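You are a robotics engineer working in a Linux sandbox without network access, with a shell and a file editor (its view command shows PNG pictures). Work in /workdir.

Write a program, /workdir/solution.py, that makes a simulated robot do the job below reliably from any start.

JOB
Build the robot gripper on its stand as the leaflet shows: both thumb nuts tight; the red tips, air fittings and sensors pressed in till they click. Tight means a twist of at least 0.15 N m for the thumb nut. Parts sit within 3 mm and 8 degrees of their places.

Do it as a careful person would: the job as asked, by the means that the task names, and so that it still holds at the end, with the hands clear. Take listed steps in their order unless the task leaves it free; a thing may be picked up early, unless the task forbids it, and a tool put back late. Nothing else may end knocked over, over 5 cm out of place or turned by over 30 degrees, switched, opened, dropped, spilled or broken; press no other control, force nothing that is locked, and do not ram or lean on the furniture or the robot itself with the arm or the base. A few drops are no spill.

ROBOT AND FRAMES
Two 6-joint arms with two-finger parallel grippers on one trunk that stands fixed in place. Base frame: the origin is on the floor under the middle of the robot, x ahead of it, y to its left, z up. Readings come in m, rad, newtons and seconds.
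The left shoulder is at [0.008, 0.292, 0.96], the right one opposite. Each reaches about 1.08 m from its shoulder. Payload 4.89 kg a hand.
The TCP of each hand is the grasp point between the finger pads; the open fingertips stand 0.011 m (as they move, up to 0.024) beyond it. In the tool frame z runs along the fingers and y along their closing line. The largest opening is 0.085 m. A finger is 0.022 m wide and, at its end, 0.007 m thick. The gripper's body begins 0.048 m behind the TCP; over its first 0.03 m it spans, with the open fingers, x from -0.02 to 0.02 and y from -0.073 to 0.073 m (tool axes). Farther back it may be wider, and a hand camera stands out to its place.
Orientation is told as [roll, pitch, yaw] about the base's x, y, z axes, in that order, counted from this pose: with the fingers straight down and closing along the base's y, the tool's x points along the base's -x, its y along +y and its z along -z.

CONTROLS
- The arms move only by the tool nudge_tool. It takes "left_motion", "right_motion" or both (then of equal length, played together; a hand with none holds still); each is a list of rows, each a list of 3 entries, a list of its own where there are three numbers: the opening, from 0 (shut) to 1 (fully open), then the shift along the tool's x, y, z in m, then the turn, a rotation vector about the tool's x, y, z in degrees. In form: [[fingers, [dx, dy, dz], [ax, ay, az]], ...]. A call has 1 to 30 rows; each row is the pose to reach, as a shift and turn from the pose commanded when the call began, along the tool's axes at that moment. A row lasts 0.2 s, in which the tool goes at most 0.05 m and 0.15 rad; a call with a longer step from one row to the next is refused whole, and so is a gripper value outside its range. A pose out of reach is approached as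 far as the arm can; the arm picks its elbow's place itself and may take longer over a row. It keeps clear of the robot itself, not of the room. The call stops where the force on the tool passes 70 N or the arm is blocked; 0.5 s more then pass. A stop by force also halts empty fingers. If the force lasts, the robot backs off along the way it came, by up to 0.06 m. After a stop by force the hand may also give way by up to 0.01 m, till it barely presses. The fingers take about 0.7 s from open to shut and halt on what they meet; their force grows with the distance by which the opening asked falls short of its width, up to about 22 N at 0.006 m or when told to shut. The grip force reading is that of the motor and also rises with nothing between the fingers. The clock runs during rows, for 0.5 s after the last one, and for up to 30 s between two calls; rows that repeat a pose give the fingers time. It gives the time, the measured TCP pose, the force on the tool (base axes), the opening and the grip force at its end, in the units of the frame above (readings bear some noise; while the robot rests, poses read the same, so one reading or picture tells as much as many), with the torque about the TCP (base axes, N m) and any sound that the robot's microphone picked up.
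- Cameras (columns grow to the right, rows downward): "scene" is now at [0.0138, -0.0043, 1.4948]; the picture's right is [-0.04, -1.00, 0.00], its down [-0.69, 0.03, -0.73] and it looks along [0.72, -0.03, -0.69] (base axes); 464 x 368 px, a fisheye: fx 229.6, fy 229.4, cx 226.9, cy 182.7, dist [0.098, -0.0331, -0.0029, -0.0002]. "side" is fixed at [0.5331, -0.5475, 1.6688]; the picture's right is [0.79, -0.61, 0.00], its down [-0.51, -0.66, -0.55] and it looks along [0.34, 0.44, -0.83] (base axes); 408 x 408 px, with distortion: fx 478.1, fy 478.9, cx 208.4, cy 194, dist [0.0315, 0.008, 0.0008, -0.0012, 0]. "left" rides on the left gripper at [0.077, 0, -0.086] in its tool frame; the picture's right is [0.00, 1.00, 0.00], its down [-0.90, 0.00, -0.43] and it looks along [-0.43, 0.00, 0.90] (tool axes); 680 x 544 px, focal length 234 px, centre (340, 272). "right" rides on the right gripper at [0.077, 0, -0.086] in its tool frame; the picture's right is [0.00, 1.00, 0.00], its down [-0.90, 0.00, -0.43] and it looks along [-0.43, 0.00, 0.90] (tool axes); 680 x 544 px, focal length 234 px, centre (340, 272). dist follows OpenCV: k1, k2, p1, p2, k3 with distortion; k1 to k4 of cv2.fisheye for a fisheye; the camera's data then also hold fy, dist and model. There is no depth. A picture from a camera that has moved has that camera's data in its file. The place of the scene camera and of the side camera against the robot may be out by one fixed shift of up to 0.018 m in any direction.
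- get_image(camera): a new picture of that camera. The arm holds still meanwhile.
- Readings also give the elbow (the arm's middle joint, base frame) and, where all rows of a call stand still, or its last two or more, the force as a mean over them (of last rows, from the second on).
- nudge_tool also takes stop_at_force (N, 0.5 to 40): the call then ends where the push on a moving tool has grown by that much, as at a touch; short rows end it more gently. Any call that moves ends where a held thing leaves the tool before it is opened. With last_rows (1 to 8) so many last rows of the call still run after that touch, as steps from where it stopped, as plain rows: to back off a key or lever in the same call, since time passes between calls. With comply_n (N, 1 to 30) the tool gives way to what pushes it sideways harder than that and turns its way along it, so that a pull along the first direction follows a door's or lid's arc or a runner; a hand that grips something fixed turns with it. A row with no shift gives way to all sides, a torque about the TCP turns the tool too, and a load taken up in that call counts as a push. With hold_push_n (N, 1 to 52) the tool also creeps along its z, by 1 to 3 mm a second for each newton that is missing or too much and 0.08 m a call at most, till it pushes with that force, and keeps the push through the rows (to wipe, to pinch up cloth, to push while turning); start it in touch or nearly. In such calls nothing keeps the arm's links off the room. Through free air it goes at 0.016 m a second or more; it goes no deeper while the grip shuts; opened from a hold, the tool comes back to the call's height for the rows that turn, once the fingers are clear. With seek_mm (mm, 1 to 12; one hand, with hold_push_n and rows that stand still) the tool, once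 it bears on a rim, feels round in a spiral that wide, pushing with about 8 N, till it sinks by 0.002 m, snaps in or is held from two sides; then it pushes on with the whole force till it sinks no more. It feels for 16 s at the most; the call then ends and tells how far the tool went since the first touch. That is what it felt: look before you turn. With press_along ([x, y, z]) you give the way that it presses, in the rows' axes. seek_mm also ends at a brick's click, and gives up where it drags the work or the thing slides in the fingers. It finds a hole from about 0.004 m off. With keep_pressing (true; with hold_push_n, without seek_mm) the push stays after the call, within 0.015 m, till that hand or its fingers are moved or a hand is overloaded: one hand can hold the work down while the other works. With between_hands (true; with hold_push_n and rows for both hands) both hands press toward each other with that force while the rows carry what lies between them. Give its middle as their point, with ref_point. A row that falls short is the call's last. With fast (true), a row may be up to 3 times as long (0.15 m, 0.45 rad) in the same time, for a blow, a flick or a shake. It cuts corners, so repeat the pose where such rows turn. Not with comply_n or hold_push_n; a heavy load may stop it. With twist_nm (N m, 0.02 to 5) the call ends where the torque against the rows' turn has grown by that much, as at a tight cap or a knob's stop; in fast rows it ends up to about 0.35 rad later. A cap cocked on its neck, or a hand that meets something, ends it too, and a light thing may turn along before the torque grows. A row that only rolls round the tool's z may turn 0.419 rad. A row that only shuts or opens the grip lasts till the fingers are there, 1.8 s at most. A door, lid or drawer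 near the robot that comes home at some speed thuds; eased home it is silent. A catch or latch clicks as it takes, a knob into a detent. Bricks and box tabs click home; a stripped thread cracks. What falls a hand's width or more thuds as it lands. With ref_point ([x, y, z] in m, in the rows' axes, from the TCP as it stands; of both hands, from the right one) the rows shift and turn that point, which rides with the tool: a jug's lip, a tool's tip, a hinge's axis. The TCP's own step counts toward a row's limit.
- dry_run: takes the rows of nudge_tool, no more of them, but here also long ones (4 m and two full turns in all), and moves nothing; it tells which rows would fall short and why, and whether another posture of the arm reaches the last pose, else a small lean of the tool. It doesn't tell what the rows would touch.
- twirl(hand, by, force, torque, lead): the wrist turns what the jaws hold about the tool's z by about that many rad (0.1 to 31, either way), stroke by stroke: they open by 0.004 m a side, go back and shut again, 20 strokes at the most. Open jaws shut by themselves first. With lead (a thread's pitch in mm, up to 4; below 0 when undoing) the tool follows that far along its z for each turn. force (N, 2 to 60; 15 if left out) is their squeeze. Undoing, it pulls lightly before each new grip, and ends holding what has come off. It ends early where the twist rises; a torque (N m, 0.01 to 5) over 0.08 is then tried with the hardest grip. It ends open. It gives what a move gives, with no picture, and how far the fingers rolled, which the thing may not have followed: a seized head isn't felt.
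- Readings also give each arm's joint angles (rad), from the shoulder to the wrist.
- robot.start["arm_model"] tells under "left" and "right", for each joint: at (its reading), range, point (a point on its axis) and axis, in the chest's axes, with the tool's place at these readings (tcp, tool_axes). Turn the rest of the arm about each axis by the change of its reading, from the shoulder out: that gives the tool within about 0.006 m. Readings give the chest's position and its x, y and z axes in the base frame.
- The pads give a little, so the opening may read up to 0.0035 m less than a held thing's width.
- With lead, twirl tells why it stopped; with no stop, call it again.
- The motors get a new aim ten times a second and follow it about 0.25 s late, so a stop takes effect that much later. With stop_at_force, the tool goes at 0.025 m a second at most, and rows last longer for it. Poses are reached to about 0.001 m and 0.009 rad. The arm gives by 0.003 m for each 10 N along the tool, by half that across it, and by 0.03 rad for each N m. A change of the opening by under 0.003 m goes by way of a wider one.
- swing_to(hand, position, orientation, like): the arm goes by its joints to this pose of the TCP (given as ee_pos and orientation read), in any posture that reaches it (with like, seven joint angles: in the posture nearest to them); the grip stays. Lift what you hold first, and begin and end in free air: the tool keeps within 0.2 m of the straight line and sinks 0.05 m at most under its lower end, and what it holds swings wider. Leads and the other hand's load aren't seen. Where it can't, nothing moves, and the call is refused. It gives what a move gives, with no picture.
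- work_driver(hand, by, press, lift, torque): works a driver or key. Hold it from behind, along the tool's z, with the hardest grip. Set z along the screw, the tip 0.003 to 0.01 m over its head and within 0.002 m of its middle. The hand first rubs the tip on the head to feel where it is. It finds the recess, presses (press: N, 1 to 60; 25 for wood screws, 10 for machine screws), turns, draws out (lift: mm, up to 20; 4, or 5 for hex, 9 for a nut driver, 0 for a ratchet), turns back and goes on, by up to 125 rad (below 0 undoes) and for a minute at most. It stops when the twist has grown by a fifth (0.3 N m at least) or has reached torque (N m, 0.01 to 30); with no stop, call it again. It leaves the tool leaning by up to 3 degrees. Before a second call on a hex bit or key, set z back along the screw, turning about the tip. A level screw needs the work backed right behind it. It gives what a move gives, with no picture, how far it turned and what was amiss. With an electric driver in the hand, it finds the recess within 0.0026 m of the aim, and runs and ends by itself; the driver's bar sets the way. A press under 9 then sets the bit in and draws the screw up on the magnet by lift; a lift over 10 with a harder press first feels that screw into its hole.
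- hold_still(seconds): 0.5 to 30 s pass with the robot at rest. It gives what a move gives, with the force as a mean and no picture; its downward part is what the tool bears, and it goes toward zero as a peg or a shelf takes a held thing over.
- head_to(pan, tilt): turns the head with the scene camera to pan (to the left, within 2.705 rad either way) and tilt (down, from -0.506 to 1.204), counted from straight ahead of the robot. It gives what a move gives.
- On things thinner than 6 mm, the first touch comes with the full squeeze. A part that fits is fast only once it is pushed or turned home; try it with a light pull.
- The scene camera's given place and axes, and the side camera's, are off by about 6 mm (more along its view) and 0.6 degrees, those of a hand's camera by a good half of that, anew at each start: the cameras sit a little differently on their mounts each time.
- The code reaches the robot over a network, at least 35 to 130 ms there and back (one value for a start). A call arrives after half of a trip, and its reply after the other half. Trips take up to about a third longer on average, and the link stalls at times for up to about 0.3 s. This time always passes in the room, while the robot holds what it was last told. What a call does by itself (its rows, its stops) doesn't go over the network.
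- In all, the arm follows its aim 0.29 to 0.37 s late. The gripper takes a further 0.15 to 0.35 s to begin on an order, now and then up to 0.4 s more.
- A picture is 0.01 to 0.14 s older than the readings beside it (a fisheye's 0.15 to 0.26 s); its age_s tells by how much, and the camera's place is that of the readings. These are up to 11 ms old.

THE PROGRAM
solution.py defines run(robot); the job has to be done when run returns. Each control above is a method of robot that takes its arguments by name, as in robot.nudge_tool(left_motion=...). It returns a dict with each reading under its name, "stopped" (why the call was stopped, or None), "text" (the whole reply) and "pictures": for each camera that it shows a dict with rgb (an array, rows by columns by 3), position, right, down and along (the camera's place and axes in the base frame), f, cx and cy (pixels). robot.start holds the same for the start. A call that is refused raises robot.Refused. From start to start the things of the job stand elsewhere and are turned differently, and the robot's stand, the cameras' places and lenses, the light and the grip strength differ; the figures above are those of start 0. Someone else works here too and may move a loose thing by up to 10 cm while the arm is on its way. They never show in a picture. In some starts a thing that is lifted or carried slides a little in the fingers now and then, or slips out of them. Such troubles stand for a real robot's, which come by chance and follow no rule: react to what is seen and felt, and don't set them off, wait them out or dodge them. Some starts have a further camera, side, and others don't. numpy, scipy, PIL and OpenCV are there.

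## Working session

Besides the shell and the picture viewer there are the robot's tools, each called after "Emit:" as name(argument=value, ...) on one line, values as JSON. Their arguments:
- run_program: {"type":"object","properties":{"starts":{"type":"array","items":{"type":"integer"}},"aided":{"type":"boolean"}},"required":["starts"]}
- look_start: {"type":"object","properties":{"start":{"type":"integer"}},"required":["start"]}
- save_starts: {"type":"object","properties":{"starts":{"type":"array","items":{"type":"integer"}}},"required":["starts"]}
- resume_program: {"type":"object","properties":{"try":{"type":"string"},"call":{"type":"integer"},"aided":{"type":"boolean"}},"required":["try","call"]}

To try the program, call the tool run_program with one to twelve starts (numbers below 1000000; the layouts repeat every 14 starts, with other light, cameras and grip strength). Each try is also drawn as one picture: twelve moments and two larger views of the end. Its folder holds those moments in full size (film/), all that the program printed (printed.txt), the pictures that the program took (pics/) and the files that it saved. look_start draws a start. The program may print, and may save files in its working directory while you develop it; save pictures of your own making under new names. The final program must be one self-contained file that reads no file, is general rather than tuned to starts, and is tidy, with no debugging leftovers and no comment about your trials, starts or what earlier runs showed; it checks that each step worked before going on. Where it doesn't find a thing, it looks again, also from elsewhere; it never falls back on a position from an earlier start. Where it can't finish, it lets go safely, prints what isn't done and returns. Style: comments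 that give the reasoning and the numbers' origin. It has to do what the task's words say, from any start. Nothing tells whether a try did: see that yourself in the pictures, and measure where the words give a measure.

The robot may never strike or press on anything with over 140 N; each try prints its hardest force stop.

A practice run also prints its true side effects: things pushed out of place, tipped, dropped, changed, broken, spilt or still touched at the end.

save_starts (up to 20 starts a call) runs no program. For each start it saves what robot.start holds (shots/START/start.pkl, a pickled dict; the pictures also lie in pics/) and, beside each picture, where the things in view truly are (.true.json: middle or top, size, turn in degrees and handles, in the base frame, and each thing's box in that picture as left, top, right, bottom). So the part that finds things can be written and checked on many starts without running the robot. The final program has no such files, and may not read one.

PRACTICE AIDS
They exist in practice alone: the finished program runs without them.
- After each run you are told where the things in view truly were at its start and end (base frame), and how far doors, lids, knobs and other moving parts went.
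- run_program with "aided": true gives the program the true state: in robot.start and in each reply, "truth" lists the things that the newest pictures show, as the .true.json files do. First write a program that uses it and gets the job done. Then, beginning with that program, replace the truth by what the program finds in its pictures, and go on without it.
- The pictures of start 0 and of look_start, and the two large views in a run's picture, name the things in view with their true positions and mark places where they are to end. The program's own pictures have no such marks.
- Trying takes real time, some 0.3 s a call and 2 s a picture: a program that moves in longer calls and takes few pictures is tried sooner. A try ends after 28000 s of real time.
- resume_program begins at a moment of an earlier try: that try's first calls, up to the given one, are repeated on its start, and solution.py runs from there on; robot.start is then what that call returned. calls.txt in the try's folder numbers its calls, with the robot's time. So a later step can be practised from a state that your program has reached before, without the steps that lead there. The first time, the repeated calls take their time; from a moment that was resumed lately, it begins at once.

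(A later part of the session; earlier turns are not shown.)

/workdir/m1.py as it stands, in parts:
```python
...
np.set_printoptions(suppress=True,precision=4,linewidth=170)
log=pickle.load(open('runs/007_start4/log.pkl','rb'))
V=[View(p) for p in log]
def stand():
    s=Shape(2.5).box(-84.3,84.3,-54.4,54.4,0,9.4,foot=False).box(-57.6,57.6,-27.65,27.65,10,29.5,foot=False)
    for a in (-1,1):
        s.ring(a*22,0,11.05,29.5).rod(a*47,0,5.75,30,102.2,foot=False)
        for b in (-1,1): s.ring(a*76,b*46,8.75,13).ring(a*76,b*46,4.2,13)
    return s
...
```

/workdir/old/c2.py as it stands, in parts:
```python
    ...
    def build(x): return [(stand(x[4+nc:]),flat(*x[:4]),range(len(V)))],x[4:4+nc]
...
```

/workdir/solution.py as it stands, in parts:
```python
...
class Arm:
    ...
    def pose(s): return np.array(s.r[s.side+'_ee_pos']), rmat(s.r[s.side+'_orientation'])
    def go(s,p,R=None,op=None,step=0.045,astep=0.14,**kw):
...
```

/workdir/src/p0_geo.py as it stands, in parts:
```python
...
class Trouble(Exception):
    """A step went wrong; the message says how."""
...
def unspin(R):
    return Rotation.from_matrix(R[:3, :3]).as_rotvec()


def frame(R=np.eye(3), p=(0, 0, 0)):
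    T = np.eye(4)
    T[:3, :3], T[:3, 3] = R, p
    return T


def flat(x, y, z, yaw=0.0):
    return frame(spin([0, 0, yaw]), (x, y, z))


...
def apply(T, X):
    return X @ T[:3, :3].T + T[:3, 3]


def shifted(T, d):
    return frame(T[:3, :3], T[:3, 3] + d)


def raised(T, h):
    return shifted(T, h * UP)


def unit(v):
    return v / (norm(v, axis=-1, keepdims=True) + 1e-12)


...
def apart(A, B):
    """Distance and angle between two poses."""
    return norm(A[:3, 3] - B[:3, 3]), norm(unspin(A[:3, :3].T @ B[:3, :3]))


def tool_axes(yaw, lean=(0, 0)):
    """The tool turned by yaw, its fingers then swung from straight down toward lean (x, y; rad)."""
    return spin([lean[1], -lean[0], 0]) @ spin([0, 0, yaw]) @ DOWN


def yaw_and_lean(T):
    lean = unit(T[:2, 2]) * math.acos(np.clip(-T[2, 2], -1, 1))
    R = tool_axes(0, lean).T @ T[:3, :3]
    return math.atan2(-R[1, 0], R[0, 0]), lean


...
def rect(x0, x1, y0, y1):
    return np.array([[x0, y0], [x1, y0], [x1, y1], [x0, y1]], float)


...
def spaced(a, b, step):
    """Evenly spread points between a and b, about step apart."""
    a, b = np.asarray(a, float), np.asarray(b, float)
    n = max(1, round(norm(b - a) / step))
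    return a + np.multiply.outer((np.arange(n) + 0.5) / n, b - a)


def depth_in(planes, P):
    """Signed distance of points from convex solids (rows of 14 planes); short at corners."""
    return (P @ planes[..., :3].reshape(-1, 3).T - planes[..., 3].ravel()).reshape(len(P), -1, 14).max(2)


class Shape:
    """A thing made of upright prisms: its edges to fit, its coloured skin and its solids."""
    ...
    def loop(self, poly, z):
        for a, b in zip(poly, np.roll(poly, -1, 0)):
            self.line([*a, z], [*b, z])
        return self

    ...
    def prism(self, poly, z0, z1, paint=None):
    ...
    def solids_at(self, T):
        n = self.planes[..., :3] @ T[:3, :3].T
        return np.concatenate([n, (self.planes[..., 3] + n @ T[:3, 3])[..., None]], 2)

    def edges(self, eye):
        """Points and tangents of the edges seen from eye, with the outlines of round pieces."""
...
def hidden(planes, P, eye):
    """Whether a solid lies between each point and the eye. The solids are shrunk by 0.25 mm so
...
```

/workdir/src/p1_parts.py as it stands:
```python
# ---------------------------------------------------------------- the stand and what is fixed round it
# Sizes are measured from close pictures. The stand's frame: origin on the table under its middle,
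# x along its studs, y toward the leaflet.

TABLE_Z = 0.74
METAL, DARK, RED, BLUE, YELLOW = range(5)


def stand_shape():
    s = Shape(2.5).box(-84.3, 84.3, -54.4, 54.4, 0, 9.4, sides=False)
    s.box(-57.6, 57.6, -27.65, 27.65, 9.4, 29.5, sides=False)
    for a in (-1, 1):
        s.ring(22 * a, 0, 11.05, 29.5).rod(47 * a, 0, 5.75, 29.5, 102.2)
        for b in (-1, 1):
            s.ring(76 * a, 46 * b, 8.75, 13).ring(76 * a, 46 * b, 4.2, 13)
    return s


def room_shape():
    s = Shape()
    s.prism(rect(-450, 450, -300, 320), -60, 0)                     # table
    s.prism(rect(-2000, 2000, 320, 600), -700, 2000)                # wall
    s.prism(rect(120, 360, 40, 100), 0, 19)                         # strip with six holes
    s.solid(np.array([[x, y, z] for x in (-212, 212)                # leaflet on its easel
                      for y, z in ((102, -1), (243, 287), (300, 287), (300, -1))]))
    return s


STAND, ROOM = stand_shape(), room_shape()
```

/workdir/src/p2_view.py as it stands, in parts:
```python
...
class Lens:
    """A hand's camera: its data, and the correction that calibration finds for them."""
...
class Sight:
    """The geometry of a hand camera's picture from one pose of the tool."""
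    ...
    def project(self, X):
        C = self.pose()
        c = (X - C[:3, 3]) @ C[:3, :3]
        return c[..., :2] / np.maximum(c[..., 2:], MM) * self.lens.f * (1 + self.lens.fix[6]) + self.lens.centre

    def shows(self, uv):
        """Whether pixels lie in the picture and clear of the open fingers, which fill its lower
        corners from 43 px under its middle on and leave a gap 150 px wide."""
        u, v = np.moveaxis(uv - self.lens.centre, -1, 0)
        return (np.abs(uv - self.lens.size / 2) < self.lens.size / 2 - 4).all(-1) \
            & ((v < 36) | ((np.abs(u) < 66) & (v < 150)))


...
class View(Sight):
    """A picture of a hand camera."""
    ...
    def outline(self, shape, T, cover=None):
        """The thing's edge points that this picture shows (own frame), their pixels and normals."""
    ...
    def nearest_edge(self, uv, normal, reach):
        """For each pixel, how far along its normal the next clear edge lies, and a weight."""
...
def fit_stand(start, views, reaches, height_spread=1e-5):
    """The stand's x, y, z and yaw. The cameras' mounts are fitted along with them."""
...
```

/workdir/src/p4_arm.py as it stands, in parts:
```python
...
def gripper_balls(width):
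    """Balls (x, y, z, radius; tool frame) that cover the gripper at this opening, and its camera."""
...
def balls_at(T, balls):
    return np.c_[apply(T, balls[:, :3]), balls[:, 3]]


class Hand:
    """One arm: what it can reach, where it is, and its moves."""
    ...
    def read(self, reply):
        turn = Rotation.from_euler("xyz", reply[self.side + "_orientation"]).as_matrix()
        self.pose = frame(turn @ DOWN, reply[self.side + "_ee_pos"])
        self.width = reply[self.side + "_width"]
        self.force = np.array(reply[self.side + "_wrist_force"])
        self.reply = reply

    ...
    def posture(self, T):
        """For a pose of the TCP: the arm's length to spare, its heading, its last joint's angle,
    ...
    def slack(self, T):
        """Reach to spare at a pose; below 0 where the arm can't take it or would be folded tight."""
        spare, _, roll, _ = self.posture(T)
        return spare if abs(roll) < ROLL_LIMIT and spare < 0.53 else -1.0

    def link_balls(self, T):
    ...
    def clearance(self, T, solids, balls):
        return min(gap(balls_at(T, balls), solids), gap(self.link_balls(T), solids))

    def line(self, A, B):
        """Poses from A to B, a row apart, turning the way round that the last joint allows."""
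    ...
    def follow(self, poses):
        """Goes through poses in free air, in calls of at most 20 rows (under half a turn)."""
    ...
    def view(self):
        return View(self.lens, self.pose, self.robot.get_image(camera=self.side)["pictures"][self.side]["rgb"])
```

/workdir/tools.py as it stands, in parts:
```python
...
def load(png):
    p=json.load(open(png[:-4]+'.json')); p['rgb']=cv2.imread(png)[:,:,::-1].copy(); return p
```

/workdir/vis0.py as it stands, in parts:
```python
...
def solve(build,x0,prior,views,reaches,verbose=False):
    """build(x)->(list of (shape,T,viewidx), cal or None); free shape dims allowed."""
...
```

```bash
cd /workdir && df -h . | tail -1 && ls runs/007_start4/pics | head -12 && cat > src/p5_cell.py <<'E'
# ---------------------------------------------------------------- the workplace

MARGIN = 0.02           # kept from everything on the way, since fast rows cut corners
SLACK = 0.006           # of the arm's length is never used: near a straight elbow it moves badly
TALLEST = 0.062         # a finger, the tallest part


class Cell:
    """What is known of the workplace, and how the hands get about and look round in it."""

    def __init__(self, robot):
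        self.robot = robot
        self.hands = [Hand(robot, "right"), Hand(robot, "left")]
        self.stand = None       # the stand's pose
        self.things = []        # loose and mounted parts
        self.surveyed = False

    def solids(self, hand=None, but=None):
        """Everything there is to run into or to hide a thing, for one hand."""
        pieces = [ROOM.solids_at(self.stand), STAND.solids_at(self.stand)]
        pieces += [t.solids() for t in self.things if t is not but]
        if hand:
            pieces += [IDLE_HAND.solids_at(h.pose) for h in self.hands if h is not hand]
            if not self.surveyed:
                pieces.append(UNSEEN.solids_at(self.stand))
        return np.concatenate(pieces)

    def outward(self, hand, point):
        return unit(point[:2] - hand.shoulder[:2])

    def route(self, hand, goal, solids, balls):
        """Up, across and down to goal: the lowest way that is clear, straight or else by a point in
        front of the stand, which leads round the leaflet."""
        ends = [(T[:3, 3], hand.clearance(T, solids, balls) - 2 * MM) for T in (hand.aim, goal)]

        def clear(T):
            needed = min([MARGIN] + [c + 0.25 * max(0, norm(T[:3, 3] - p) - 0.02) for p, c in ends])
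            return hand.slack(T) > 0 and hand.clearance(T, solids, balls) >= needed

        def at_height(T, z):
            T = raised(T, max(0, z - T[2, 3]))
            for _ in range(20):
                if hand.posture(T)[0] >= SLACK - MM:
                    break
                T = shifted(T, np.r_[-0.008 * self.outward(hand, T[:3, 3]), 0])
            return T

        low = min(hand.aim[2, 3], goal[2, 3])
        halfway = hand.line(hand.aim, goal)
        halfway = halfway[len(halfway) // 2][:3, :3]
        detours = [[frame(halfway, apply(self.stand, np.array([x, y, 0])))]
                   for x, y in ((0, -0.15), (0.3, -0.05), (-0.3, -0.05), (0.15, -0.3), (-0.15, -0.3))]
        ways = [(h + (0.09 if via else 0), h, via) for h in np.arange(0, 0.31, 0.025) for via in [[]] + detours]
        for _, height, via in sorted(ways, key=lambda w: w[0]):
            corners = [hand.aim] + [at_height(T, low + height) for T in [hand.aim] + via + [goal]] + [goal]
            legs = [hand.line(A, B) for A, B in zip(corners, corners[1:]) if sum(apart(A, B)) > 1e-6]
            if all(clear(T) for leg in legs for T in leg):
                return [T for leg in legs for T in leg + leg[-1:]][:-1] or [goal]
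        raise Trouble(f"no clear way for the {hand.side} hand")

    def travel(self, hand, goal, held=None):
        """Takes a hand to goal; the other one first gets out of the way."""
        for other in self.hands:
            if other is not hand:
                self.park(other)
        self.move(hand, goal, held)

    def move(self, hand, goal, held=None):
        balls = gripper_balls(hand.opening if held is None else hand.width)
        if held is not None:
            balls = np.vstack([balls, held.balls()])
        hand.follow(self.route(hand, goal, self.solids(hand, held), balls))

    def park(self, hand):
        """Puts a hand high up in front of its own shoulder, away from the table's middle and the wall."""
        solids, balls = self.solids(hand), gripper_balls(FULL)
        for ahead, aside in ((0.40, 0.03), (0.38, -0.05), (0.36, -0.15)):
            goal = frame(DOWN, hand.shoulder + [ahead, aside * hand.outward, 0.14])
            if hand.clearance(goal, solids, balls) > 2 * MARGIN:
                break
        if norm(hand.aim[:3, 3] - goal[:3, 3]) > 0.02:
            self.move(hand, goal)

    # -- looking

    def camera_at(self, hand, eye, yaw, lean):
        """The tool's pose that has its camera at eye; lean counts away from the shoulder."""
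        R = tool_axes(yaw, lean * self.outward(hand, eye))
        return frame(R, eye - R @ CAMERA[:3, 3])

    def find_stand(self):
        """Looks ahead from where the hands are, since nothing is known of the room yet. Only if
        that fails do they turn to the sides."""
        for heading in (0.0, 0.5, -0.5):
            views = []
            for hand in self.hands:
                yaw = heading - 0.4 * hand.outward
                hand.opening = FULL
                hand.go(frame(tool_axes(yaw, 0.4 * np.array([math.cos(yaw), math.sin(yaw)])),
                              np.r_[hand.aim[:2, 3], max(hand.aim[2, 3], 1.1)]))
                views.append(hand.view())
            for guess in itertools.chain(*zip(*map(stand_guesses, views))):
                for hand in self.hands:
                    hand.lens.fix = np.zeros(7)
                x, found = fit_stand(guess, views, [6, 4, 3, 2, 2])
                if found > 0.7:     # the stand shows 0.8 of its edges, other things under 0.6
                    self.stand = flat(*x)
                    return views
        raise Trouble("the stand was not found")

    def calibrate(self, hand):
        """Pictures of the stand from near and far with the hand turned all ways: only so does the
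        stand's place come apart from the errors of the camera's mount."""
        solids, balls, views = self.solids(hand), gripper_balls(FULL), []
        target = apply(self.stand, np.array([0, 0, 0.03]))
        heading = hand.posture(frame(DOWN, target))[1]
        for turn, distance in ((2.6, 0.19), (1.5, 0.28), (0.5, 0.19), (-0.5, 0.28), (-1.5, 0.19), (-2.6, 0.28)):
            for lean in np.arange(0, 50, 8) * DEG:
                R = tool_axes(heading + turn, lean * self.outward(hand, target))
                goal = self.camera_at(hand, target - distance * R @ unit(np.array([-0.3, 0, 1])), heading + turn, lean)
                if hand.slack(goal) > 2 * SLACK and hand.clearance(goal, solids, balls) > MARGIN:
                    self.travel(hand, goal)
                    views.append(hand.view())
                    break
        return views

    def look_at(self, hand, points, count, height, earlier=()):
        """Takes count pictures from about height over the table, each time from the pose that adds
        most to what is seen of points: a near view counts more, one from a used direction less."""
        solids, balls = self.solids(hand), gripper_balls(FULL)
        blinds = np.concatenate([ROOM.solids_at(self.stand)[2:], STAND.solids_at(self.stand)])

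        def rays(eye):
            return unit(eye - points), ~hidden(blinds, points, eye) * np.exp(-(norm(eye - points, axis=1) / height / 1.6) ** 2)

        def still_wanted(direction, taken):
            return np.prod([1 - np.minimum(1, 1.5 * worth) * (0.5 + 0.5 * np.exp(((direction * d).sum(1) - 1) / 0.06))
                            for d, worth in taken], axis=0)

        def seen_from(sight):
            direction, worth = rays(sight.eye())
            return direction, worth * sight.shows(sight.project(points))

        options, taken, views = [], [seen_from(v) for v in earlier], []
        low, high = points.min(0) - 0.09, points.max(0) + 0.09
        for x, y in itertools.product(spaced(low[0], high[0], 0.07), spaced(low[1], high[1], 0.07)):
            eye = np.array([x, y, self.stand[2, 3] + height])
            direction, worth = rays(eye)
            for yaw, lean in itertools.product(np.arange(0, 360, 45) * DEG, (0, 0.35, 0.7)):
                sight = Sight(hand.lens, self.camera_at(hand, eye, yaw, lean))
                if hand.slack(sight.tool) > 2 * SLACK:
                    options.append((sight.tool, direction, worth * sight.shows(sight.project(points))))
        while options and len(views) < count:
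            gains = [(worth * still_wanted(direction, taken)).sum() / (1 + 0.1 * apart(T, hand.aim)[1])
                     for T, direction, worth in options]
            options = [options[i] for i in np.argsort(gains)]
            while options and hand.clearance(options[-1][0], solids, balls) < MARGIN:
                options.pop()
            if options:
                hand.opening = FULL
                self.travel(hand, options.pop()[0])
                views.append(hand.view())
                taken.append(seen_from(views[-1]))
        return views

    def table_points(self, step):
        """Points of the table on which a part can lie."""
        P = np.array(list(itertools.product(spaced(-0.43, 0.43, step), spaced(-0.27, 0.27, step), [5 * MM])))
        return apply(self.stand, P[depth_in(np.concatenate([ROOM.planes, STAND.planes]), P).min(1) > 0])

    def nearer_hand(self, point):
        return min(self.hands, key=lambda h: norm(point[:2] - h.shoulder[:2]))


E
cat >> src/p1_parts.py <<'E'
IDLE_HAND = Shape().prism(rect(-130, 130, -130, 130), -320, 30)     # a hand and its wrist, tool frame
UNSEEN = Shape().prism(rect(-450, 450, -300, 320), 0, 62)           # where parts may stand, till it is known


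E
cat > src/dev_log.py <<'E'
import pickle, time, traceback
np.set_printoptions(suppress=True, precision=4, linewidth=170)
LOG = {'views': [], 'calls': 0}
_view = Hand.view
def _logged_view(self):
    v = _view(self)
    LOG['views'].append(dict(side=self.side, tool=self.pose.copy(), fix=self.lens.fix.copy(), f=self.lens.f, width=self.width, t=self.reply['t']))
    v.n = len(LOG['views']) - 1
    return v
Hand.view = _logged_view
def dump():
    pickle.dump(LOG, open('log.pkl', 'wb'))
E
cat > src/dev_survey.py <<'E'
def run(robot):
    cell = Cell(robot)
    try:
        t=time.process_time()
        first = cell.find_stand(); LOG['stand0'] = cell.stand; LOG['first']=[v.n for v in first]
        views = []
        for hand in cell.hands:
            own = cell.calibrate(hand)
            x, found = fit_stand(np.r_[cell.stand[:3, 3], unspin(cell.stand)[2]], own + [v for v in first if v.lens is hand.lens], [16, 12, 8, 6, 4, 3, 2, 2])
            cell.stand = flat(*x)
            print(hand.side, len(own), x, round(found, 2), hand.lens.fix, round(time.process_time()-t))
            LOG['cal_' + hand.side] = [v.n for v in own]; LOG['fix_'+hand.side]=hand.lens.fix; LOG['stand']=cell.stand
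            views += own
            P = cell.table_points(0.04)
            views += cell.look_at(hand, P[[cell.nearer_hand(p) is hand for p in P]], 5, 0.24, views)
        print(hand.reply['t'], round(time.process_time()-t))
    except Exception:
        traceback.print_exc()
    dump()
E
cat > build.sh <<'E'
#!/bin/bash
# usage: build.sh [dev pieces...]
cd /workdir
cat src/p[0-9]_*.py > solution.py
for d in "$@"; do cat src/dev_$d.py >> solution.py; done
python3 -m py_compile solution.py && wc -l solution.py
E
chmod +x build.sh && ./build.sh log survey
cat > fake.py <<'E'
# kinematic stand-in for the robot: checks rows and runs the planners without pictures
import pickle, numpy as np, math
from scipy.spatial.transform import Rotation as Rot
class Fake:
    class Refused(Exception): pass
    def __init__(s,n):
        s.start=pickle.load(open(f'/workdir/shots/{n}/start.pkl','rb')); s.r={k:v for k,v in s.start.items()}; s.rows=0; s.calls=0; s.pics=0
    def nudge_tool(s,**kw):
        s.calls+=1
        for side in ('left','right'):
            rows=kw.get(side+'_motion')
            if not rows: continue
            assert len(rows)<=30
            R=Rot.from_euler('xyz',s.r[side+'_orientation']).as_matrix()@np.diag([-1.,1,-1]); p=np.array(s.r[side+'_ee_pos'])
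            a=np.zeros(3); b=Rot.identity()
            for o,d,w in rows:
                q=Rot.from_rotvec(np.radians(w)); assert np.linalg.norm(d-a)<=.05 and (b.inv()*q).magnitude()<=.15 and 0<=o<=1,(d,a,(b.inv()*q).magnitude()); a=np.array(d); b=q; s.rows+=1
            s.r[side+'_ee_pos']=list(p+R@a); s.r[side+'_orientation']=list(Rot.from_matrix(R@b.as_matrix()@np.diag([-1.,1,-1])).as_euler('xyz')); s.r[side+'_width']=o*.085
        s.r['stopped']=None; s.r['t']=s.rows*.2+s.calls*.6
        return dict(s.r)
    def get_image(s,camera): s.pics+=1; return s.start
E
cat > t3.py <<'E'
import fake,time,glob
exec(''.join(open(n).read() for n in sorted(glob.glob('src/p[0-9]_*.py'))))
np.set_printoptions(suppress=True,precision=3,linewidth=170)
for n,x in ((0,(.855,-.04,.74,-90*DEG)),(7,(.7153,.1466,.74,-135*DEG))):
    r=fake.Fake(n); c=Cell(r); c.stand=flat(*x); views=[]; t=time.time()
    for h in c.hands:
        own=c.calibrate(h); print(len(own),time.time()-t,r.rows); views+=own
        P=c.table_points(.04); new=c.look_at(h,P[[c.nearer_hand(p) is h for p in P]],5,.24,views); views+=new; print(time.time()-t,r.rows)
        for v in own+new: print(apply(inv(c.stand),v.eye()),np.round(yaw_and_lean(v.tool)[0],2),norm(yaw_and_lean(v.tool)[1]).round(2))
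E
python3 t3.py
```

```text
/dev/vda        252G  1.8G   80G   3% /
000_left.json
000_left.png
000_right.json
000_right.png
000_scene.json
000_scene.png
000_side.json
000_side.png
004_right.json
004_right.png
006_right.json
006_right.png
736 solution.py
3 0.12914562225341797 46
2.1274657249450684 104
[0.078 0.018 0.298] 1.79 0.0
[-0.017 -0.079  0.298] -0.21 0.0
[-0.051 -0.019  0.212] -1.21 0.0
[0.263 0.034 0.24 ] -1.57 0.0
[ 0.263 -0.238  0.24 ] -2.36 0.7
[ 0.399 -0.034  0.24 ] 1.57 0.0
[ 0.195 -0.102  0.24 ] 0.79 0.0
[ 0.399 -0.238  0.24 ] 0.79 0.35
4 2.318779945373535 158
4.885668039321899 222
[ 0.054 -0.067  0.296] 1.12 0.14
[-0.08  -0.083  0.285] -0.88 0.14
[-0.077 -0.027  0.202] -1.88 0.28
[-0.032  0.047  0.304] -2.98 0.14
[-0.334 -0.034  0.24 ] -1.57 0.0
[-0.334 -0.238  0.24 ] -1.57 0.35
[-0.467  0.102  0.24 ] -2.36 0.0
[-0.201 -0.17   0.24 ] 2.36 0.35
[-0.268  0.102  0.24 ] 2.36 0.0
6 0.18191313743591309 77
1.8800313472747803 127
[0.012 0.034 0.216] -3.13 0.28
[0.024 0.077 0.298] 2.06 0.0
[0.053 0.015 0.212] 1.06 0.0
[ 0.06  -0.054  0.298] 0.06 0.0
[ 0.066 -0.059  0.198] -0.94 0.42
[-0.077 -0.025  0.298] -2.04 0.0
[0.312 0.135 0.24 ] -2.36 0.0
[ 0.264 -0.011  0.24 ] -2.36 0.0
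[ 0.458 -0.01   0.24 ] 0.79 0.35
[0.458 0.184 0.24 ] 0.79 0.0
[ 0.361 -0.108  0.24 ] 0.79 0.0
4 2.0179879665374756 179
7.86010217666626 275
[0.07  0.039 0.298] 1.29 0.0
[ 0.058 -0.049  0.204] 0.29 0.14
[ 0.006 -0.08   0.298] -0.71 0.0
[-0.072  0.035  0.298] -2.81 0.0
[-0.339  0.006  0.24 ] -2.36 0.0
[-0.242 -0.192  0.24 ] -2.36 0.35
[-0.287  0.157  0.24 ] 2.36 0.35
[-0.441 -0.195  0.24 ] -2.36 0.0
[ 0.157 -0.287  0.24 ] -0.79 0.35
```

```bash
cd /workdir && python3 - <<'E'
import re
s=open('src/p5_cell.py').read()
old=s[s.index("        for turn, distance in ((2.6"):s.index("        return views\n\n    def look_at")]
new='''        for turn, distance in ((2.6, 0.2), (1.5, 0.28), (0.5, 0.2), (-0.5, 0.28), (-1.5, 0.2), (-2.6, 0.28)):
            for lean, back, slant in itertools.product(np.arange(0, 50, 8) * DEG, (0, 0.025), (-0.3, -0.5, 0)):
                yaw, away = heading + turn, self.outward(hand, target)
                eye = target - (distance + back) * tool_axes(yaw, lean * away) @ unit(np.array([slant, 0, 1]))
                goal = self.camera_at(hand, eye, yaw, lean)
                if hand.slack(goal) > 2 * SLACK and hand.clearance(goal, solids, balls) > MARGIN:
                    self.travel(hand, goal)
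                    views.append(hand.view())
                    break
'''
s=s.replace(old,new).replace("heading = hand.posture(frame(DOWN, target))[1]","heading = hand.posture(frame(DOWN, target))[1]")
open('src/p5_cell.py','w').write(s)
E
python3 t3.py | head -14
cat > t4.py <<'E'
import fake,time,glob
exec(''.join(open(n).read() for n in sorted(glob.glob('src/p[0-9]_*.py'))))
np.set_printoptions(suppress=True,precision=3,linewidth=170)
r=fake.Fake(0); c=Cell(r); c.stand=flat(.855,-.04,.74,-90*DEG); hand=c.hands[0]; c.park(c.hands[1])
solids, balls = c.solids(hand), gripper_balls(FULL)
target = apply(c.stand, np.array([0, 0, 0.03])); heading = hand.posture(frame(DOWN, target))[1]
for turn in (2.6,-2.6,.5):
  for lean in (0,.14,.28,.42):
    yaw, away = heading + turn, c.outward(hand, target)
    eye = target - .22 * tool_axes(yaw, lean * away) @ unit(np.array([-.3, 0, 1]))
    goal = c.camera_at(hand, eye, yaw, lean)
    print(turn,lean,np.array(hand.posture(goal)[:3]),(depth_in(solids,balls_at(goal,balls)[:,:3])-balls[:,3:]).min(0))
E
python3 t4.py
```

```text
6 0.289273738861084 75
2.677072286605835 137
[ 0.088 -0.035  0.234] 2.89 0.7
[0.078 0.018 0.298] 1.79 0.0
[ 0.041 -0.04   0.222] 0.79 0.0
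[-0.017 -0.079  0.298] -0.21 0.0
[-0.054 -0.02   0.222] -1.21 0.0
[ 0.017 -0.035  0.307] -2.31 0.14
[0.263 0.034 0.24 ] -1.57 0.0
[ 0.263 -0.17   0.24 ] -2.36 0.35
[0.399 0.102 0.24 ] 2.36 0.0
[ 0.399 -0.17   0.24 ] 2.36 0.35
[ 0.331 -0.307  0.24 ] 1.57 0.35
6 3.01932430267334 209
2.6 0 [ 0.037  0.302 -2.592] [0.144 0.223 0.125 0.113 0.135 0.115 0.042 0.042 0.279 0.082]
2.6 0.14 [ 0.09   0.294 -2.599] [0.136 0.251 0.117 0.141 0.126 0.106 0.041 0.035 0.29  0.074]
2.6 0.28 [ 0.142  0.285 -2.604] [0.125 0.281 0.106 0.168 0.116 0.096 0.039 0.038 0.3   0.063]
2.6 0.42 [ 0.191  0.276 -2.607] [0.113 0.309 0.099 0.186 0.104 0.083 0.041 0.051 0.31  0.051]
-2.6 0 [0.039 0.285 2.592] [0.144 0.239 0.125 0.122 0.135 0.115 0.042 0.042 0.276 0.082]
-2.6 0.14 [0.093 0.274 2.583] [0.137 0.268 0.123 0.136 0.128 0.108 0.05  0.039 0.289 0.075]
-2.6 0.28 [0.145 0.262 2.577] [0.128 0.297 0.117 0.15  0.119 0.099 0.065 0.035 0.303 0.066]
-2.6 0.42 [0.193 0.249 2.575] [0.117 0.324 0.112 0.161 0.108 0.088 0.079 0.029 0.317 0.055]
0.5 0 [ 0.013  0.301 -0.493] [0.144 0.243 0.125 0.106 0.135 0.115 0.042 0.042 0.283 0.082]
0.5 0.14 [ 0.067  0.293 -0.499] [0.141 0.265 0.126 0.122 0.131 0.111 0.04  0.043 0.294 0.079]
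0.5 0.28 [ 0.119  0.284 -0.505] [0.135 0.287 0.125 0.137 0.126 0.106 0.041 0.042 0.304 0.073]
0.5 0.42 [ 0.168  0.274 -0.507] [0.127 0.309 0.122 0.151 0.118 0.098 0.056 0.039 0.313 0.065]
```

```bash
cd /workdir && python3 - <<'E'
s=open('src/p5_cell.py').read()
s=s.replace("[IDLE_HAND.solids_at(h.pose) for h in self.hands if h is not hand]","[IDLE_HAND.solids_at(self.home(h)) for h in self.hands if h is not hand]")
old=s[s.index("    def park(self, hand):"):s.index("    # -- looking")]
new='''    def home(self, hand):
        """Where a hand waits: high up before its own shoulder, away from the table's middle and the wall."""
        poses = [frame(DOWN, hand.shoulder + [0.4, aside * hand.outward, 0.14]) for aside in (0.03, -0.05, -0.13)]
        room = ROOM.solids_at(self.stand)
        return next((T for T in poses if gap(hand.link_balls(T), room) > 2 * MARGIN), poses[-1])

    def park(self, hand):
        if apart(hand.aim, self.home(hand))[0] > 0.02:
            self.move(hand, self.home(hand))

'''
s=s.replace(old,new)
open('src/p5_cell.py','w').write(s)
E
python3 t3.py | head -7; ./build.sh log survey
```

```text
6 0.4145030975341797 73
4.291360855102539 135
[0.014 0.056 0.222] 2.89 0.0
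[0.078 0.018 0.298] 1.79 0.0
[ 0.041 -0.04   0.222] 0.79 0.0
[-0.017 -0.079  0.298] -0.21 0.0
[-0.054 -0.02   0.222] -1.21 0.0
737 solution.py
```

Emit:
run_program(starts=[0,7,8,10])

```text
start 0: the program ran to its end; ended at 104 s after 52 calls; force stops 0; side effects: none; picture: runs/009_start0/film.png
truly, at the start (base frame, m): adapter plate middle [0.82, 0.253, 0.747], turned -74.0 degrees; gripper housing middle [0.921, 0.159, 0.758], turned -96.0 degrees; pinion middle [0.676, -0.001, 0.75], turned -23.0 degrees; cover plate middle [0.741, 0.11, 0.756], turned -117.0 degrees; short dowel middle [0.832, -0.317, 0.754], turned -128.0 degrees; toothed rack middle [0.663, 0.224, 0.757], turned 18.0 degrees; spacer collar middle [0.628, 0.126, 0.744], turned -130.0 degrees; gripper finger middle [1.032, -0.334, 0.77], turned -23.0 degrees; short dowel middle [0.802, -0.294, 0.754], turned -35.0 degrees; toothed rack middle [1.046, 0.228, 0.757], turned 116.0 degrees; spacer collar middle [0.693, -0.153, 0.744], turned -48.0 degrees; gripper finger middle [1.076, -0.396, 0.77], turned -78.0 degrees; thumb nut middle [0.695, -0.267, 0.749], turned 68.0 degrees; finger tip middle [0.768, -0.403, 0.751], turned 134.0 degrees; air fitting middle [0.754, -0.158, 0.759], turned 172.0 degrees; jaw sensor middle [0.861, -0.411, 0.764], turned -87.0 degrees
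truly, at the end (base frame, m): adapter plate middle [0.82, 0.253, 0.747], turned -74.0 degrees; gripper housing middle [0.921, 0.159, 0.758], turned -96.0 degrees; pinion middle [0.676, -0.001, 0.75], turned -23.0 degrees; cover plate middle [0.741, 0.11, 0.756], turned -117.0 degrees; short dowel middle [0.832, -0.317, 0.754], turned -128.0 degrees; toothed rack middle [0.663, 0.224, 0.757], turned 18.0 degrees; spacer collar middle [0.628, 0.126, 0.744], turned -130.0 degrees; gripper finger middle [1.032, -0.334, 0.77], turned -23.0 degrees; short dowel middle [0.802, -0.294, 0.754], turned -35.0 degrees; toothed rack middle [1.046, 0.228, 0.757], turned 116.0 degrees; spacer collar middle [0.693, -0.153, 0.744], turned -48.0 degrees; gripper finger middle [1.076, -0.396, 0.77], turned -78.0 degrees; thumb nut middle [0.695, -0.267, 0.749], turned 68.0 degrees; finger tip middle [0.768, -0.403, 0.751], turned 134.0 degrees; air fitting middle [0.754, -0.158, 0.759], turned 172.0 degrees; jaw sensor middle [0.861, -0.411, 0.764], turned -87.0 degrees
right 6 [ 0.8549 -0.0399  0.74   -1.5713] 0.84 [-0.0006 -0.0045 -0.0032 -0.0021  0.0068  0.0004 -0.0026] 16
left 6 [ 0.855  -0.04    0.74   -1.5699] 0.82 [-0.0043  0.0002  0.0004  0.0017  0.0049  0.0075  0.0021] 19
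104.2 23

start 7: the program ran to its end; ended at 112 s after 54 calls; force stops 0; side effects: none; picture: runs/009_start7/film.png
truly, at the start (base frame, m): adapter plate middle [0.801, 0.272, 0.747], turned -120.0 degrees; gripper housing middle [0.919, 0.258, 0.758], turned -132.0 degrees; pinion middle [0.661, 0.377, 0.75], turned -15.0 degrees; cover plate middle [0.687, 0.304, 0.756], turned -136.0 degrees; short dowel middle [0.519, -0.013, 0.754], turned 54.0 degrees; toothed rack middle [0.747, 0.41, 0.757], turned 41.0 degrees; spacer collar middle [0.468, 0.088, 0.744], turned -16.0 degrees; gripper finger middle [0.578, -0.193, 0.77], turned -59.0 degrees; short dowel middle [0.589, -0.267, 0.754], turned -48.0 degrees; toothed rack middle [1.014, 0.235, 0.757], turned -161.0 degrees; spacer collar middle [0.814, 0.14, 0.744], turned -177.0 degrees; gripper finger middle [0.593, 0.259, 0.77], turned 23.0 degrees; thumb nut middle [0.539, 0.087, 0.749], turned -116.0 degrees; finger tip middle [0.457, -0.13, 0.751], turned 103.0 degrees; air fitting middle [0.623, 0.047, 0.759], turned -120.0 degrees; jaw sensor middle [0.486, -0.053, 0.764], turned -126.0 degrees
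truly, at the end (base frame, m): adapter plate middle [0.801, 0.272, 0.747], turned -120.0 degrees; gripper housing middle [0.919, 0.258, 0.758], turned -132.0 degrees; pinion middle [0.661, 0.377, 0.75], turned -15.0 degrees; cover plate middle [0.687, 0.304, 0.756], turned -136.0 degrees; short dowel middle [0.519, -0.013, 0.754], turned 54.0 degrees; toothed rack middle [0.747, 0.41, 0.757], turned 41.0 degrees; spacer collar middle [0.468, 0.088, 0.744], turned -16.0 degrees; gripper finger middle [0.578, -0.193, 0.77], turned -59.0 degrees; short dowel middle [0.589, -0.267, 0.754], turned -48.0 degrees; toothed rack middle [1.014, 0.235, 0.757], turned -161.0 degrees; spacer collar middle [0.814, 0.14, 0.744], turned -177.0 degrees; gripper finger middle [0.593, 0.259, 0.77], turned 23.0 degrees; thumb nut middle [0.539, 0.087, 0.749], turned -116.0 degrees; finger tip middle [0.457, -0.13, 0.751], turned 103.0 degrees; air fitting middle [0.623, 0.047, 0.759], turned -120.0 degrees; jaw sensor middle [0.486, -0.053, 0.764], turned -126.0 degrees
right 6 [ 0.7176  0.145   0.74   -2.3546] 0.79 [-0.0032 -0.0008  0.0066 -0.0024 -0.0013  0.     -0.0001] 16
left 6 [ 0.7176  0.145   0.74   -2.3558] 0.86 [ 0.0021 -0.0001 -0.0011  0.0008 -0.0038 -0.0021  0.0034] 19
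112.2 27

start 8: the program ran to its end; ended at 102 s after 52 calls; force stops 0; side effects: none; picture: runs/009_start8/film.png
truly, at the start (base frame, m): adapter plate middle [0.971, 0.53, 0.747], turned 16.0 degrees; gripper housing middle [0.87, 0.35, 0.758], turned -48.0 degrees; pinion middle [0.998, 0.406, 0.75], turned -140.0 degrees; cover plate middle [0.699, 0.296, 0.756], turned -122.0 degrees; short dowel middle [0.872, -0.058, 0.745], turned 94.0 degrees; toothed rack middle [0.789, 0.523, 0.757], turned -34.0 degrees; spacer collar middle [0.694, -0.117, 0.744], turned 86.0 degrees; gripper finger middle [1.032, -0.151, 0.77], turned 157.0 degrees; short dowel middle [0.859, 0.047, 0.754], turned 29.0 degrees; toothed rack middle [0.858, 0.508, 0.757], turned 62.0 degrees; spacer collar middle [0.704, 0.146, 0.744], turned 114.0 degrees; gripper finger middle [0.74, 0.067, 0.77], turned 178.0 degrees; thumb nut middle [0.804, -0.084, 0.749], turned 109.0 degrees; finger tip middle [0.807, 0.006, 0.751], turned 35.0 degrees; air fitting middle [0.998, -0.102, 0.759], turned -117.0 degrees; jaw sensor middle [0.918, 0.185, 0.764], turned 146.0 degrees
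truly, at the end (base frame, m): adapter plate middle [0.971, 0.53, 0.747], turned 16.0 degrees; gripper housing middle [0.87, 0.35, 0.758], turned -48.0 degrees; pinion middle [0.998, 0.406, 0.75], turned -140.0 degrees; cover plate middle [0.699, 0.296, 0.756], turned -122.0 degrees; short dowel middle [0.872, -0.058, 0.745], turned 94.0 degrees; toothed rack middle [0.789, 0.523, 0.757], turned -34.0 degrees; spacer collar middle [0.694, -0.117, 0.744], turned 86.0 degrees; gripper finger middle [1.032, -0.151, 0.77], turned 157.0 degrees; short dowel middle [0.859, 0.047, 0.754], turned 29.0 degrees; toothed rack middle [0.858, 0.508, 0.757], turned 62.0 degrees; spacer collar middle [0.704, 0.146, 0.744], turned 114.0 degrees; gripper finger middle [0.74, 0.067, 0.77], turned 178.0 degrees; thumb nut middle [0.804, -0.084, 0.749], turned 109.0 degrees; finger tip middle [0.807, 0.006, 0.751], turned 35.0 degrees; air fitting middle [0.998, -0.102, 0.759], turned -117.0 degrees; jaw sensor middle [0.918, 0.185, 0.764], turned 146.0 degrees
right 6 [ 0.8549  0.1599  0.74   -1.5733] 0.85 [ 0.0021 -0.0001 -0.0029  0.0013 -0.0007  0.0028 -0.0001] 16
left 6 [ 0.855   0.16    0.74   -1.5705] 0.81 [ 0.0002 -0.0004  0.0029 -0.0008 -0.0031  0.0022  0.0025] 18
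101.5 23

start 10: the program ran to its end; ended at 112 s after 54 calls; force stops 0; side effects: none; picture: runs/009_start10/film.png
truly, at the start (base frame, m): adapter plate middle [0.92, 0.399, 0.747], turned 72.0 degrees; gripper housing middle [0.989, 0.193, 0.758], turned -138.0 degrees; pinion middle [1.051, 0.096, 0.75], turned 173.0 degrees; cover plate middle [0.854, 0.234, 0.756], turned -136.0 degrees; short dowel middle [0.647, -0.308, 0.754], turned 161.0 degrees; toothed rack middle [0.956, 0.284, 0.757], turned -131.0 degrees; spacer collar middle [0.904, 0.105, 0.744], turned 82.0 degrees; gripper finger middle [0.671, 0.261, 0.77], turned -52.0 degrees; short dowel middle [0.674, -0.272, 0.754], turned 71.0 degrees; toothed rack middle [1.074, 0.323, 0.757], turned 144.0 degrees; spacer collar middle [0.644, 0.016, 0.744], turned -95.0 degrees; gripper finger middle [0.731, 0.151, 0.77], turned -54.0 degrees; thumb nut middle [0.597, -0.13, 0.749], turned 118.0 degrees; finger tip middle [0.603, 0.183, 0.751], turned -149.0 degrees; air fitting middle [0.595, -0.036, 0.759], turned 170.0 degrees; jaw sensor middle [0.471, -0.077, 0.764], turned -58.0 degrees
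truly, at the end (base frame, m): adapter plate middle [0.92, 0.399, 0.747], turned 72.0 degrees; gripper housing middle [0.989, 0.193, 0.758], turned -138.0 degrees; cover plate middle [0.854, 0.234, 0.756], turned -136.0 degrees; short dowel middle [0.647, -0.308, 0.754], turned 161.0 degrees; toothed rack middle [0.956, 0.284, 0.757], turned -131.0 degrees; spacer collar middle [0.904, 0.105, 0.744], turned 82.0 degrees; gripper finger middle [0.671, 0.261, 0.77], turned -52.0 degrees; short dowel middle [0.674, -0.272, 0.754], turned 71.0 degrees; toothed rack middle [1.074, 0.323, 0.757], turned 144.0 degrees; spacer collar middle [0.644, 0.016, 0.744], turned -95.0 degrees; gripper finger middle [0.731, 0.151, 0.77], turned -54.0 degrees; thumb nut middle [0.597, -0.13, 0.749], turned 118.0 degrees; finger tip middle [0.603, 0.183, 0.751], turned -149.0 degrees; air fitting middle [0.595, -0.036, 0.759], turned 170.0 degrees; jaw sensor middle [0.471, -0.077, 0.764], turned -58.0 degrees; thumb nut middle [0.645, 0.124, 0.749], turned 21.0 degrees
right 6 [ 0.7883  0.0745  0.74   -2.3578] 0.76 [ 0.0009  0.0022  0.0026  0.0004 -0.0057  0.0013  0.0007] 16
left 6 [ 0.7883  0.0745  0.74   -2.3554] 0.77 [ 0.0012  0.0016  0.0009  0.0001  0.0014 -0.0023  0.0008] 19
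112.1 26
```

```bash
cd /workdir && cat > dev.py <<'E'
import os; os.environ.setdefault('OPENBLAS_NUM_THREADS','1')
import glob,pickle,time,json,sys
exec(''.join(open(n).read() for n in sorted(glob.glob('/workdir/src/p[0-9]_*.py'))))
np.set_printoptions(suppress=True,precision=3,linewidth=170)
class Run:
    def __init__(s,d):
        s.d=d=d if os.path.isdir(d) else sorted(glob.glob(f'/workdir/runs/{d}'))[-1]; s.log=pickle.load(open(d+'/log.pkl','rb'))
        s.files=[f for f in sorted(glob.glob(d+'/pics/*.png'),key=lambda f:int(os.path.basename(f).split('_')[0])) if not os.path.basename(f).startswith('000') and ('left' in f or 'right' in f)]
        s.lens={}; s.stand=s.log.get('stand'); s.cache={}
        for e in s.log['views']:
            if e['side'] not in s.lens:
                L=s.lens[e['side']]=Lens(dict(f=e['f'],cx=340,cy=272,rgb=np.zeros((544,680,3)))); L.fix=s.log.get('fix_'+e['side'],np.zeros(7))
    def __len__(s): return len(s.files)
    def __getitem__(s,i):
        if i>=len(s.files): raise IndexError
        if i not in s.cache:
            e=s.log['views'][i]; s.cache[i]=View(s.lens[e['side']],e['tool'],cv2.imread(s.files[i])[:,:,::-1].copy()); s.cache[i].n=i; s.cache[i].width=e['width']
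        return s.cache[i]
def bright(rgb): return (255*(rgb/255.)**.7).astype(np.uint8)
def crop(v,X,half,n=300,items=(),cover=None):
    c=v.project(np.array(X,float)); k=n/2/half; A=np.array([[k,0,k*(half-c[0])],[0,k,k*(half-c[1])]])
    im=cv2.warpAffine(bright(v.rgb),A,(n,n),flags=cv2.INTER_CUBIC)
    for sh,T in items:
        for q in v.outline(sh,T,cover)[1]@A[:,:2].T+A[:,2]: cv2.circle(im,(int(q[0]*16),int(q[1]*16)),12,(255,0,255),-1,cv2.LINE_AA,4)
    return im
def sheet(name,ims,cols):
    ims=list(ims)+[ims[0]*0]*(-len(ims)%cols)
    cv2.imwrite(name,np.vstack([np.hstack(ims[i:i+cols]) for i in range(0,len(ims),cols)])[:,:,::-1])
def label(im,t,at=(4,16),c=(255,0,255),s=.5): cv2.putText(im,str(t),tuple(int(a) for a in at),0,s,c,1,cv2.LINE_AA); return im
def seg(im,v,T,a,b,c=(255,0,255)):
    P=apply(T,spaced(a,b,4)*MM); C=v.pose(); P=P[(P-C[:3,3])@C[:3,2]>.03]
    for q in v.project(P):
        if abs(q).max()<2000: cv2.circle(im,(int(q[0]),int(q[1])),0,c,-1)
E
cat > t5.py <<'E'
from dev import *
ims=[]
for n,idx in ((0,(0,9)),(7,(1,10)),(10,(0,21))):
    r=Run(f'009_start{n}')
    for i in idx:
        v=r[i]; im=bright(v.rgb); T=r.stand
        for x in (-212,212): seg(im,v,T,[x,102,0],[x,243,287]); seg(im,v,T,[x,102,0],[x,300,0]); seg(im,v,T,[x,300,287],[x,300,0])
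        seg(im,v,T,[-212,102,0],[212,102,0]); seg(im,v,T,[-212,243,287],[212,243,287])
        for poly,z in ((rect(-450,450,-300,320),0),(rect(120,360,40,100),19)):
            for a,b in zip(poly,np.roll(poly,-1,0)): seg(im,v,T,[*a,z],[*b,z],(0,255,255))
        seg(im,v,T,[-1500,320,-740],[1500,320,-740],(255,0,0))
        ims.append(im)
sheet('v/a.png',ims,3)
E
python3 t5.py
```

```text
(no output)
```

View /workdir/v/a.png

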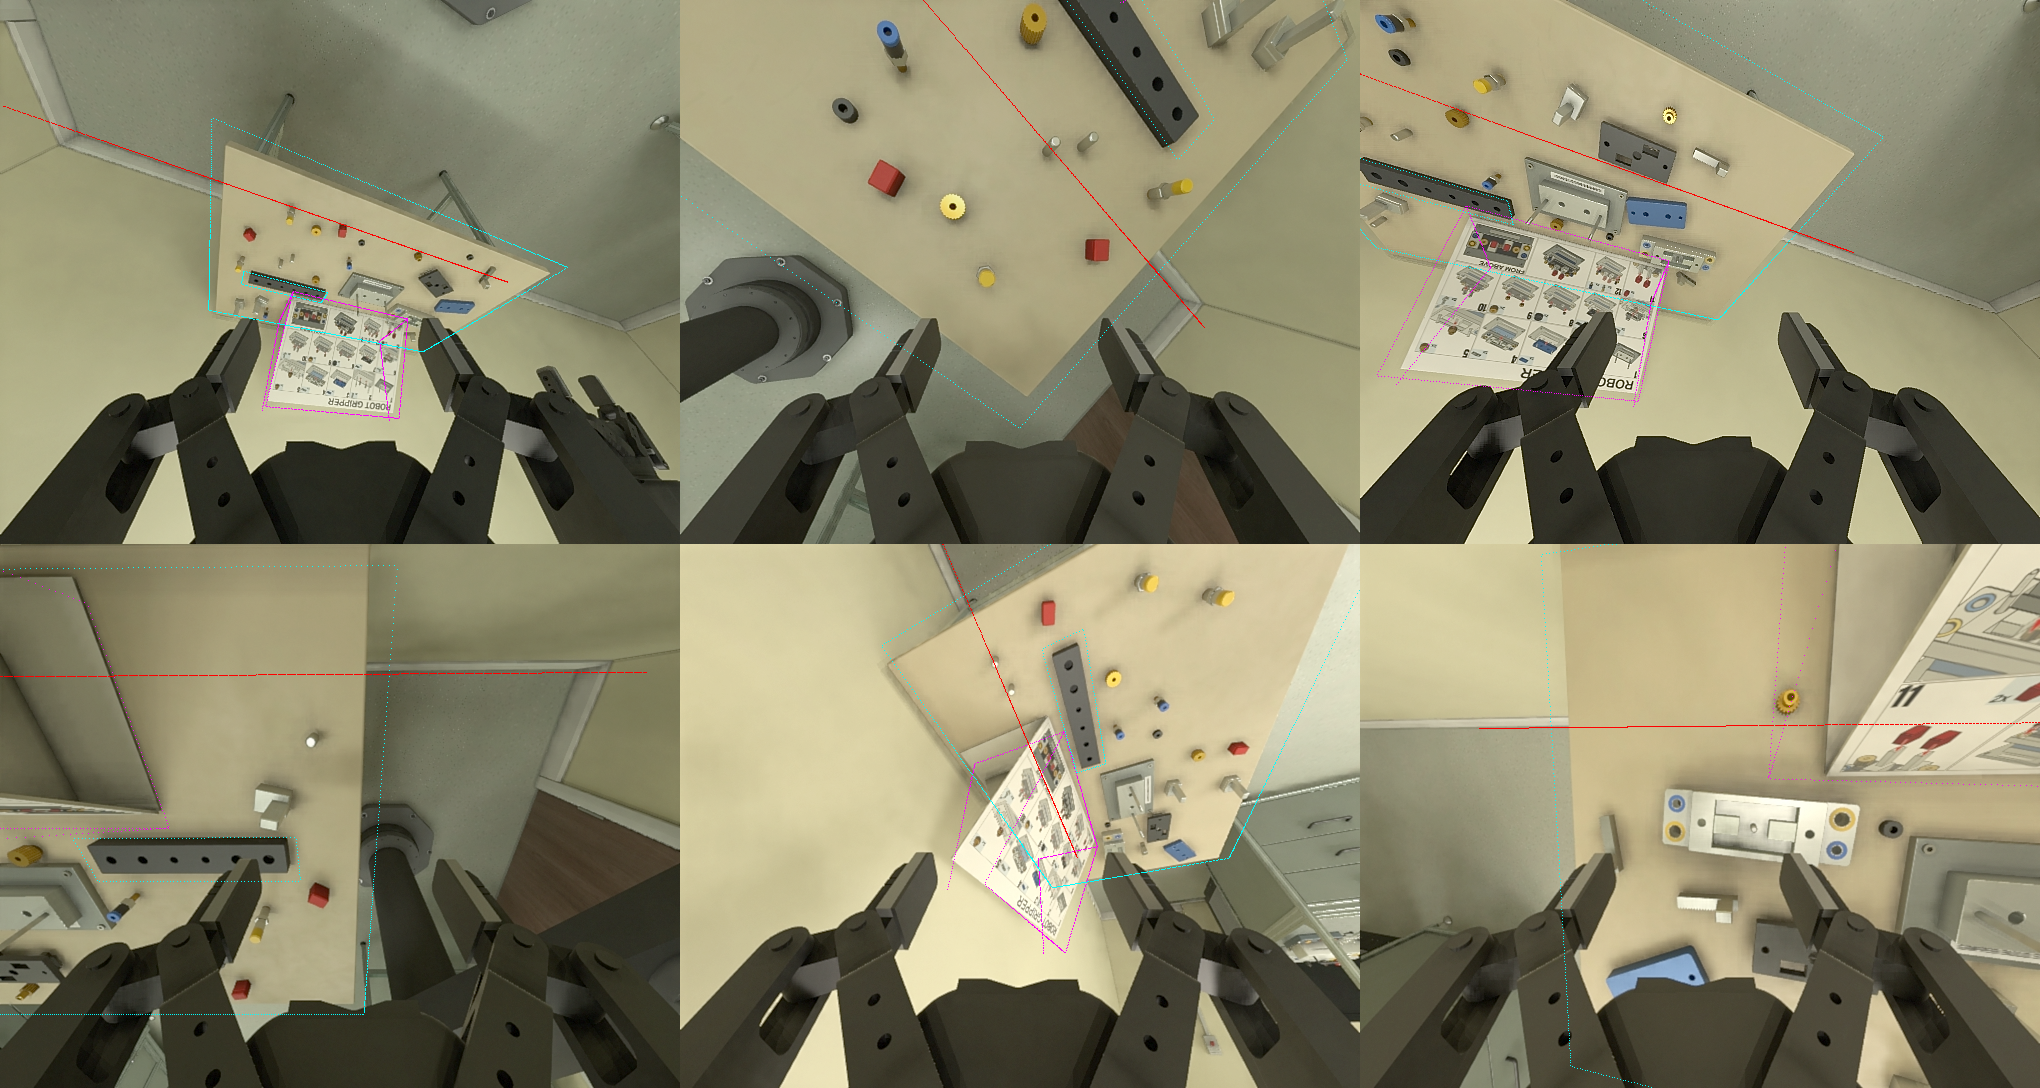

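```bash
cd /workdir && cat > dimfit.py <<'E'
from dev import *
def dimfit(build,x0,spread,views,reaches,cover=None):
    """build(x)-> list of (shape,T,views or None). shape dims free; point counts must not change for small steps."""
    x0=np.array(x0,float); x=x0.copy(); spread=np.array(spread,float)
    def alledges(sh,eye):
        pl=sh.planes; sh.planes=np.zeros((0,14,4)); P,T=sh.edges(eye); sh.planes=pl; return P,T
    for reach in reaches:
        items=build(x); M=[]
        for j,(sh,T,vs) in enumerate(items):
            for v in vs or views:
                eye=apply(inv(T),v.eye()); P,Tn=alledges(sh,eye); X=apply(T,P); uv=v.project(X); al=unit(v.project(X+Tn@T[:3,:3].T*1e-4)-uv); n=al[:,::-1]*[-1,1]
                k=v.shows(uv)&~hidden(sh.planes,P,eye)
                if cover is not None: k&=~hidden(cover,X,v.eye())
                if not k.any(): continue
                off,w=v.nearest_edge(uv[k],n[k],reach); M.append((j,v,eye,k,uv[k]+off[:,None]*n[k],n[k],w))
        def res(x):
            items=build(x); out=[]
            for j,v,eye,k,q,n,w in M:
                P=alledges(items[j][0],eye)[0]
                if len(P)!=len(k): return None
                out.append(((v.project(apply(items[j][1],P[k]))-q)*n).sum(1))
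            return np.concatenate(out)
        w0=np.concatenate([m[6] for m in M]); r=res(x); J=[]
        for i in range(len(x)):
            for sg in (1,-1):
                d=np.zeros(len(x)); d[i]=sg*spread[i]*1e-4; r2=res(x+d)
                if r2 is not None: break
            J.append((r2-r)/d[i] if r2 is not None else 0*r)
        J=np.array(J).T; dx=np.zeros(len(x))
        for it in range(8):
            e=r+J@dx; w=w0/(1+(e/max(.4,reach/4))**2)
            dx=np.linalg.solve(J.T@(w[:,None]*J)+np.diag(1/spread**2),-J.T@(w*r)-(x-x0)/spread**2)
        x=x+dx
    return x,np.mean(w0*np.exp(-(r+J@dx)**2))
E
cat > t6.py <<'E'
from dimfit import *
import sys
def leaf(d):
    x0,x1,y0,y1,z1=d; s=Shape(9.7)
    return s.line([x0,y0,1],[x0,y1,z1]).line([x1,y0,1],[x1,y1,z1]).line([x0,y1,z1],[x1,y1,z1]).line([x0,y0,1],[x1,y0,1])
def strip(d): return Shape(4.3).box(*d[:4],0,d[4],sides=False)
def table(d): return Shape(19.7).loop(rect(*d),0)
for n in sys.argv[1:]:
    r=Run(f'0*_start{n}'); V=list(r); T=r.stand
    print(n,T[:2,3],end=' ')
    for f,d in ((leaf,[-175,207,107,240,275]),(strip,[130,350,50,85,18]),(table,[-430,430,-280,310])):
        x,q=dimfit(lambda x:[(f(x),T,None)],d,[20]*len(d),V,[16,12,8,5,3,2],cover=None if f is leaf else ROOM.solids_at(T)[3:]); print(f.__name__,x.round(1),round(q,2),end=' ')
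    print()
E
python3 t6.py 0 7 8 10
```

```text
0 [ 0.855 -0.04 ] leaf [-179.1  205.5  124.9  218.7  277. ] 0.53 strip [117.9 344.8  49.6  89.6  16.8] 0.72 table [-429.1  429.  -263.8  333.3] 0.65 
7 [0.718 0.145] leaf [-177.3  201.1  124.4  249.1  280. ] 0.6 strip [122.1 347.3  47.6  94.1   8.6] 0.44 table [-428.6  429.  -263.2  332.4] 0.6 
8 [0.855 0.16 ] leaf [-179.2  204.3  128.2  224.9  275.8] 0.51 strip [162.1 342.1  40.1  79.7  17.1] 0.64 table [-428.8  428.5 -263.7  333.5] 0.6 
10 [0.788 0.074] leaf [-165.5  200.5  116.7  244.3  268.4] 0.42 strip [120.4 345.9  49.7  89.9  15.2] 0.65 table [-428.3  428.8 -263.1  330.9] 0.54 
```

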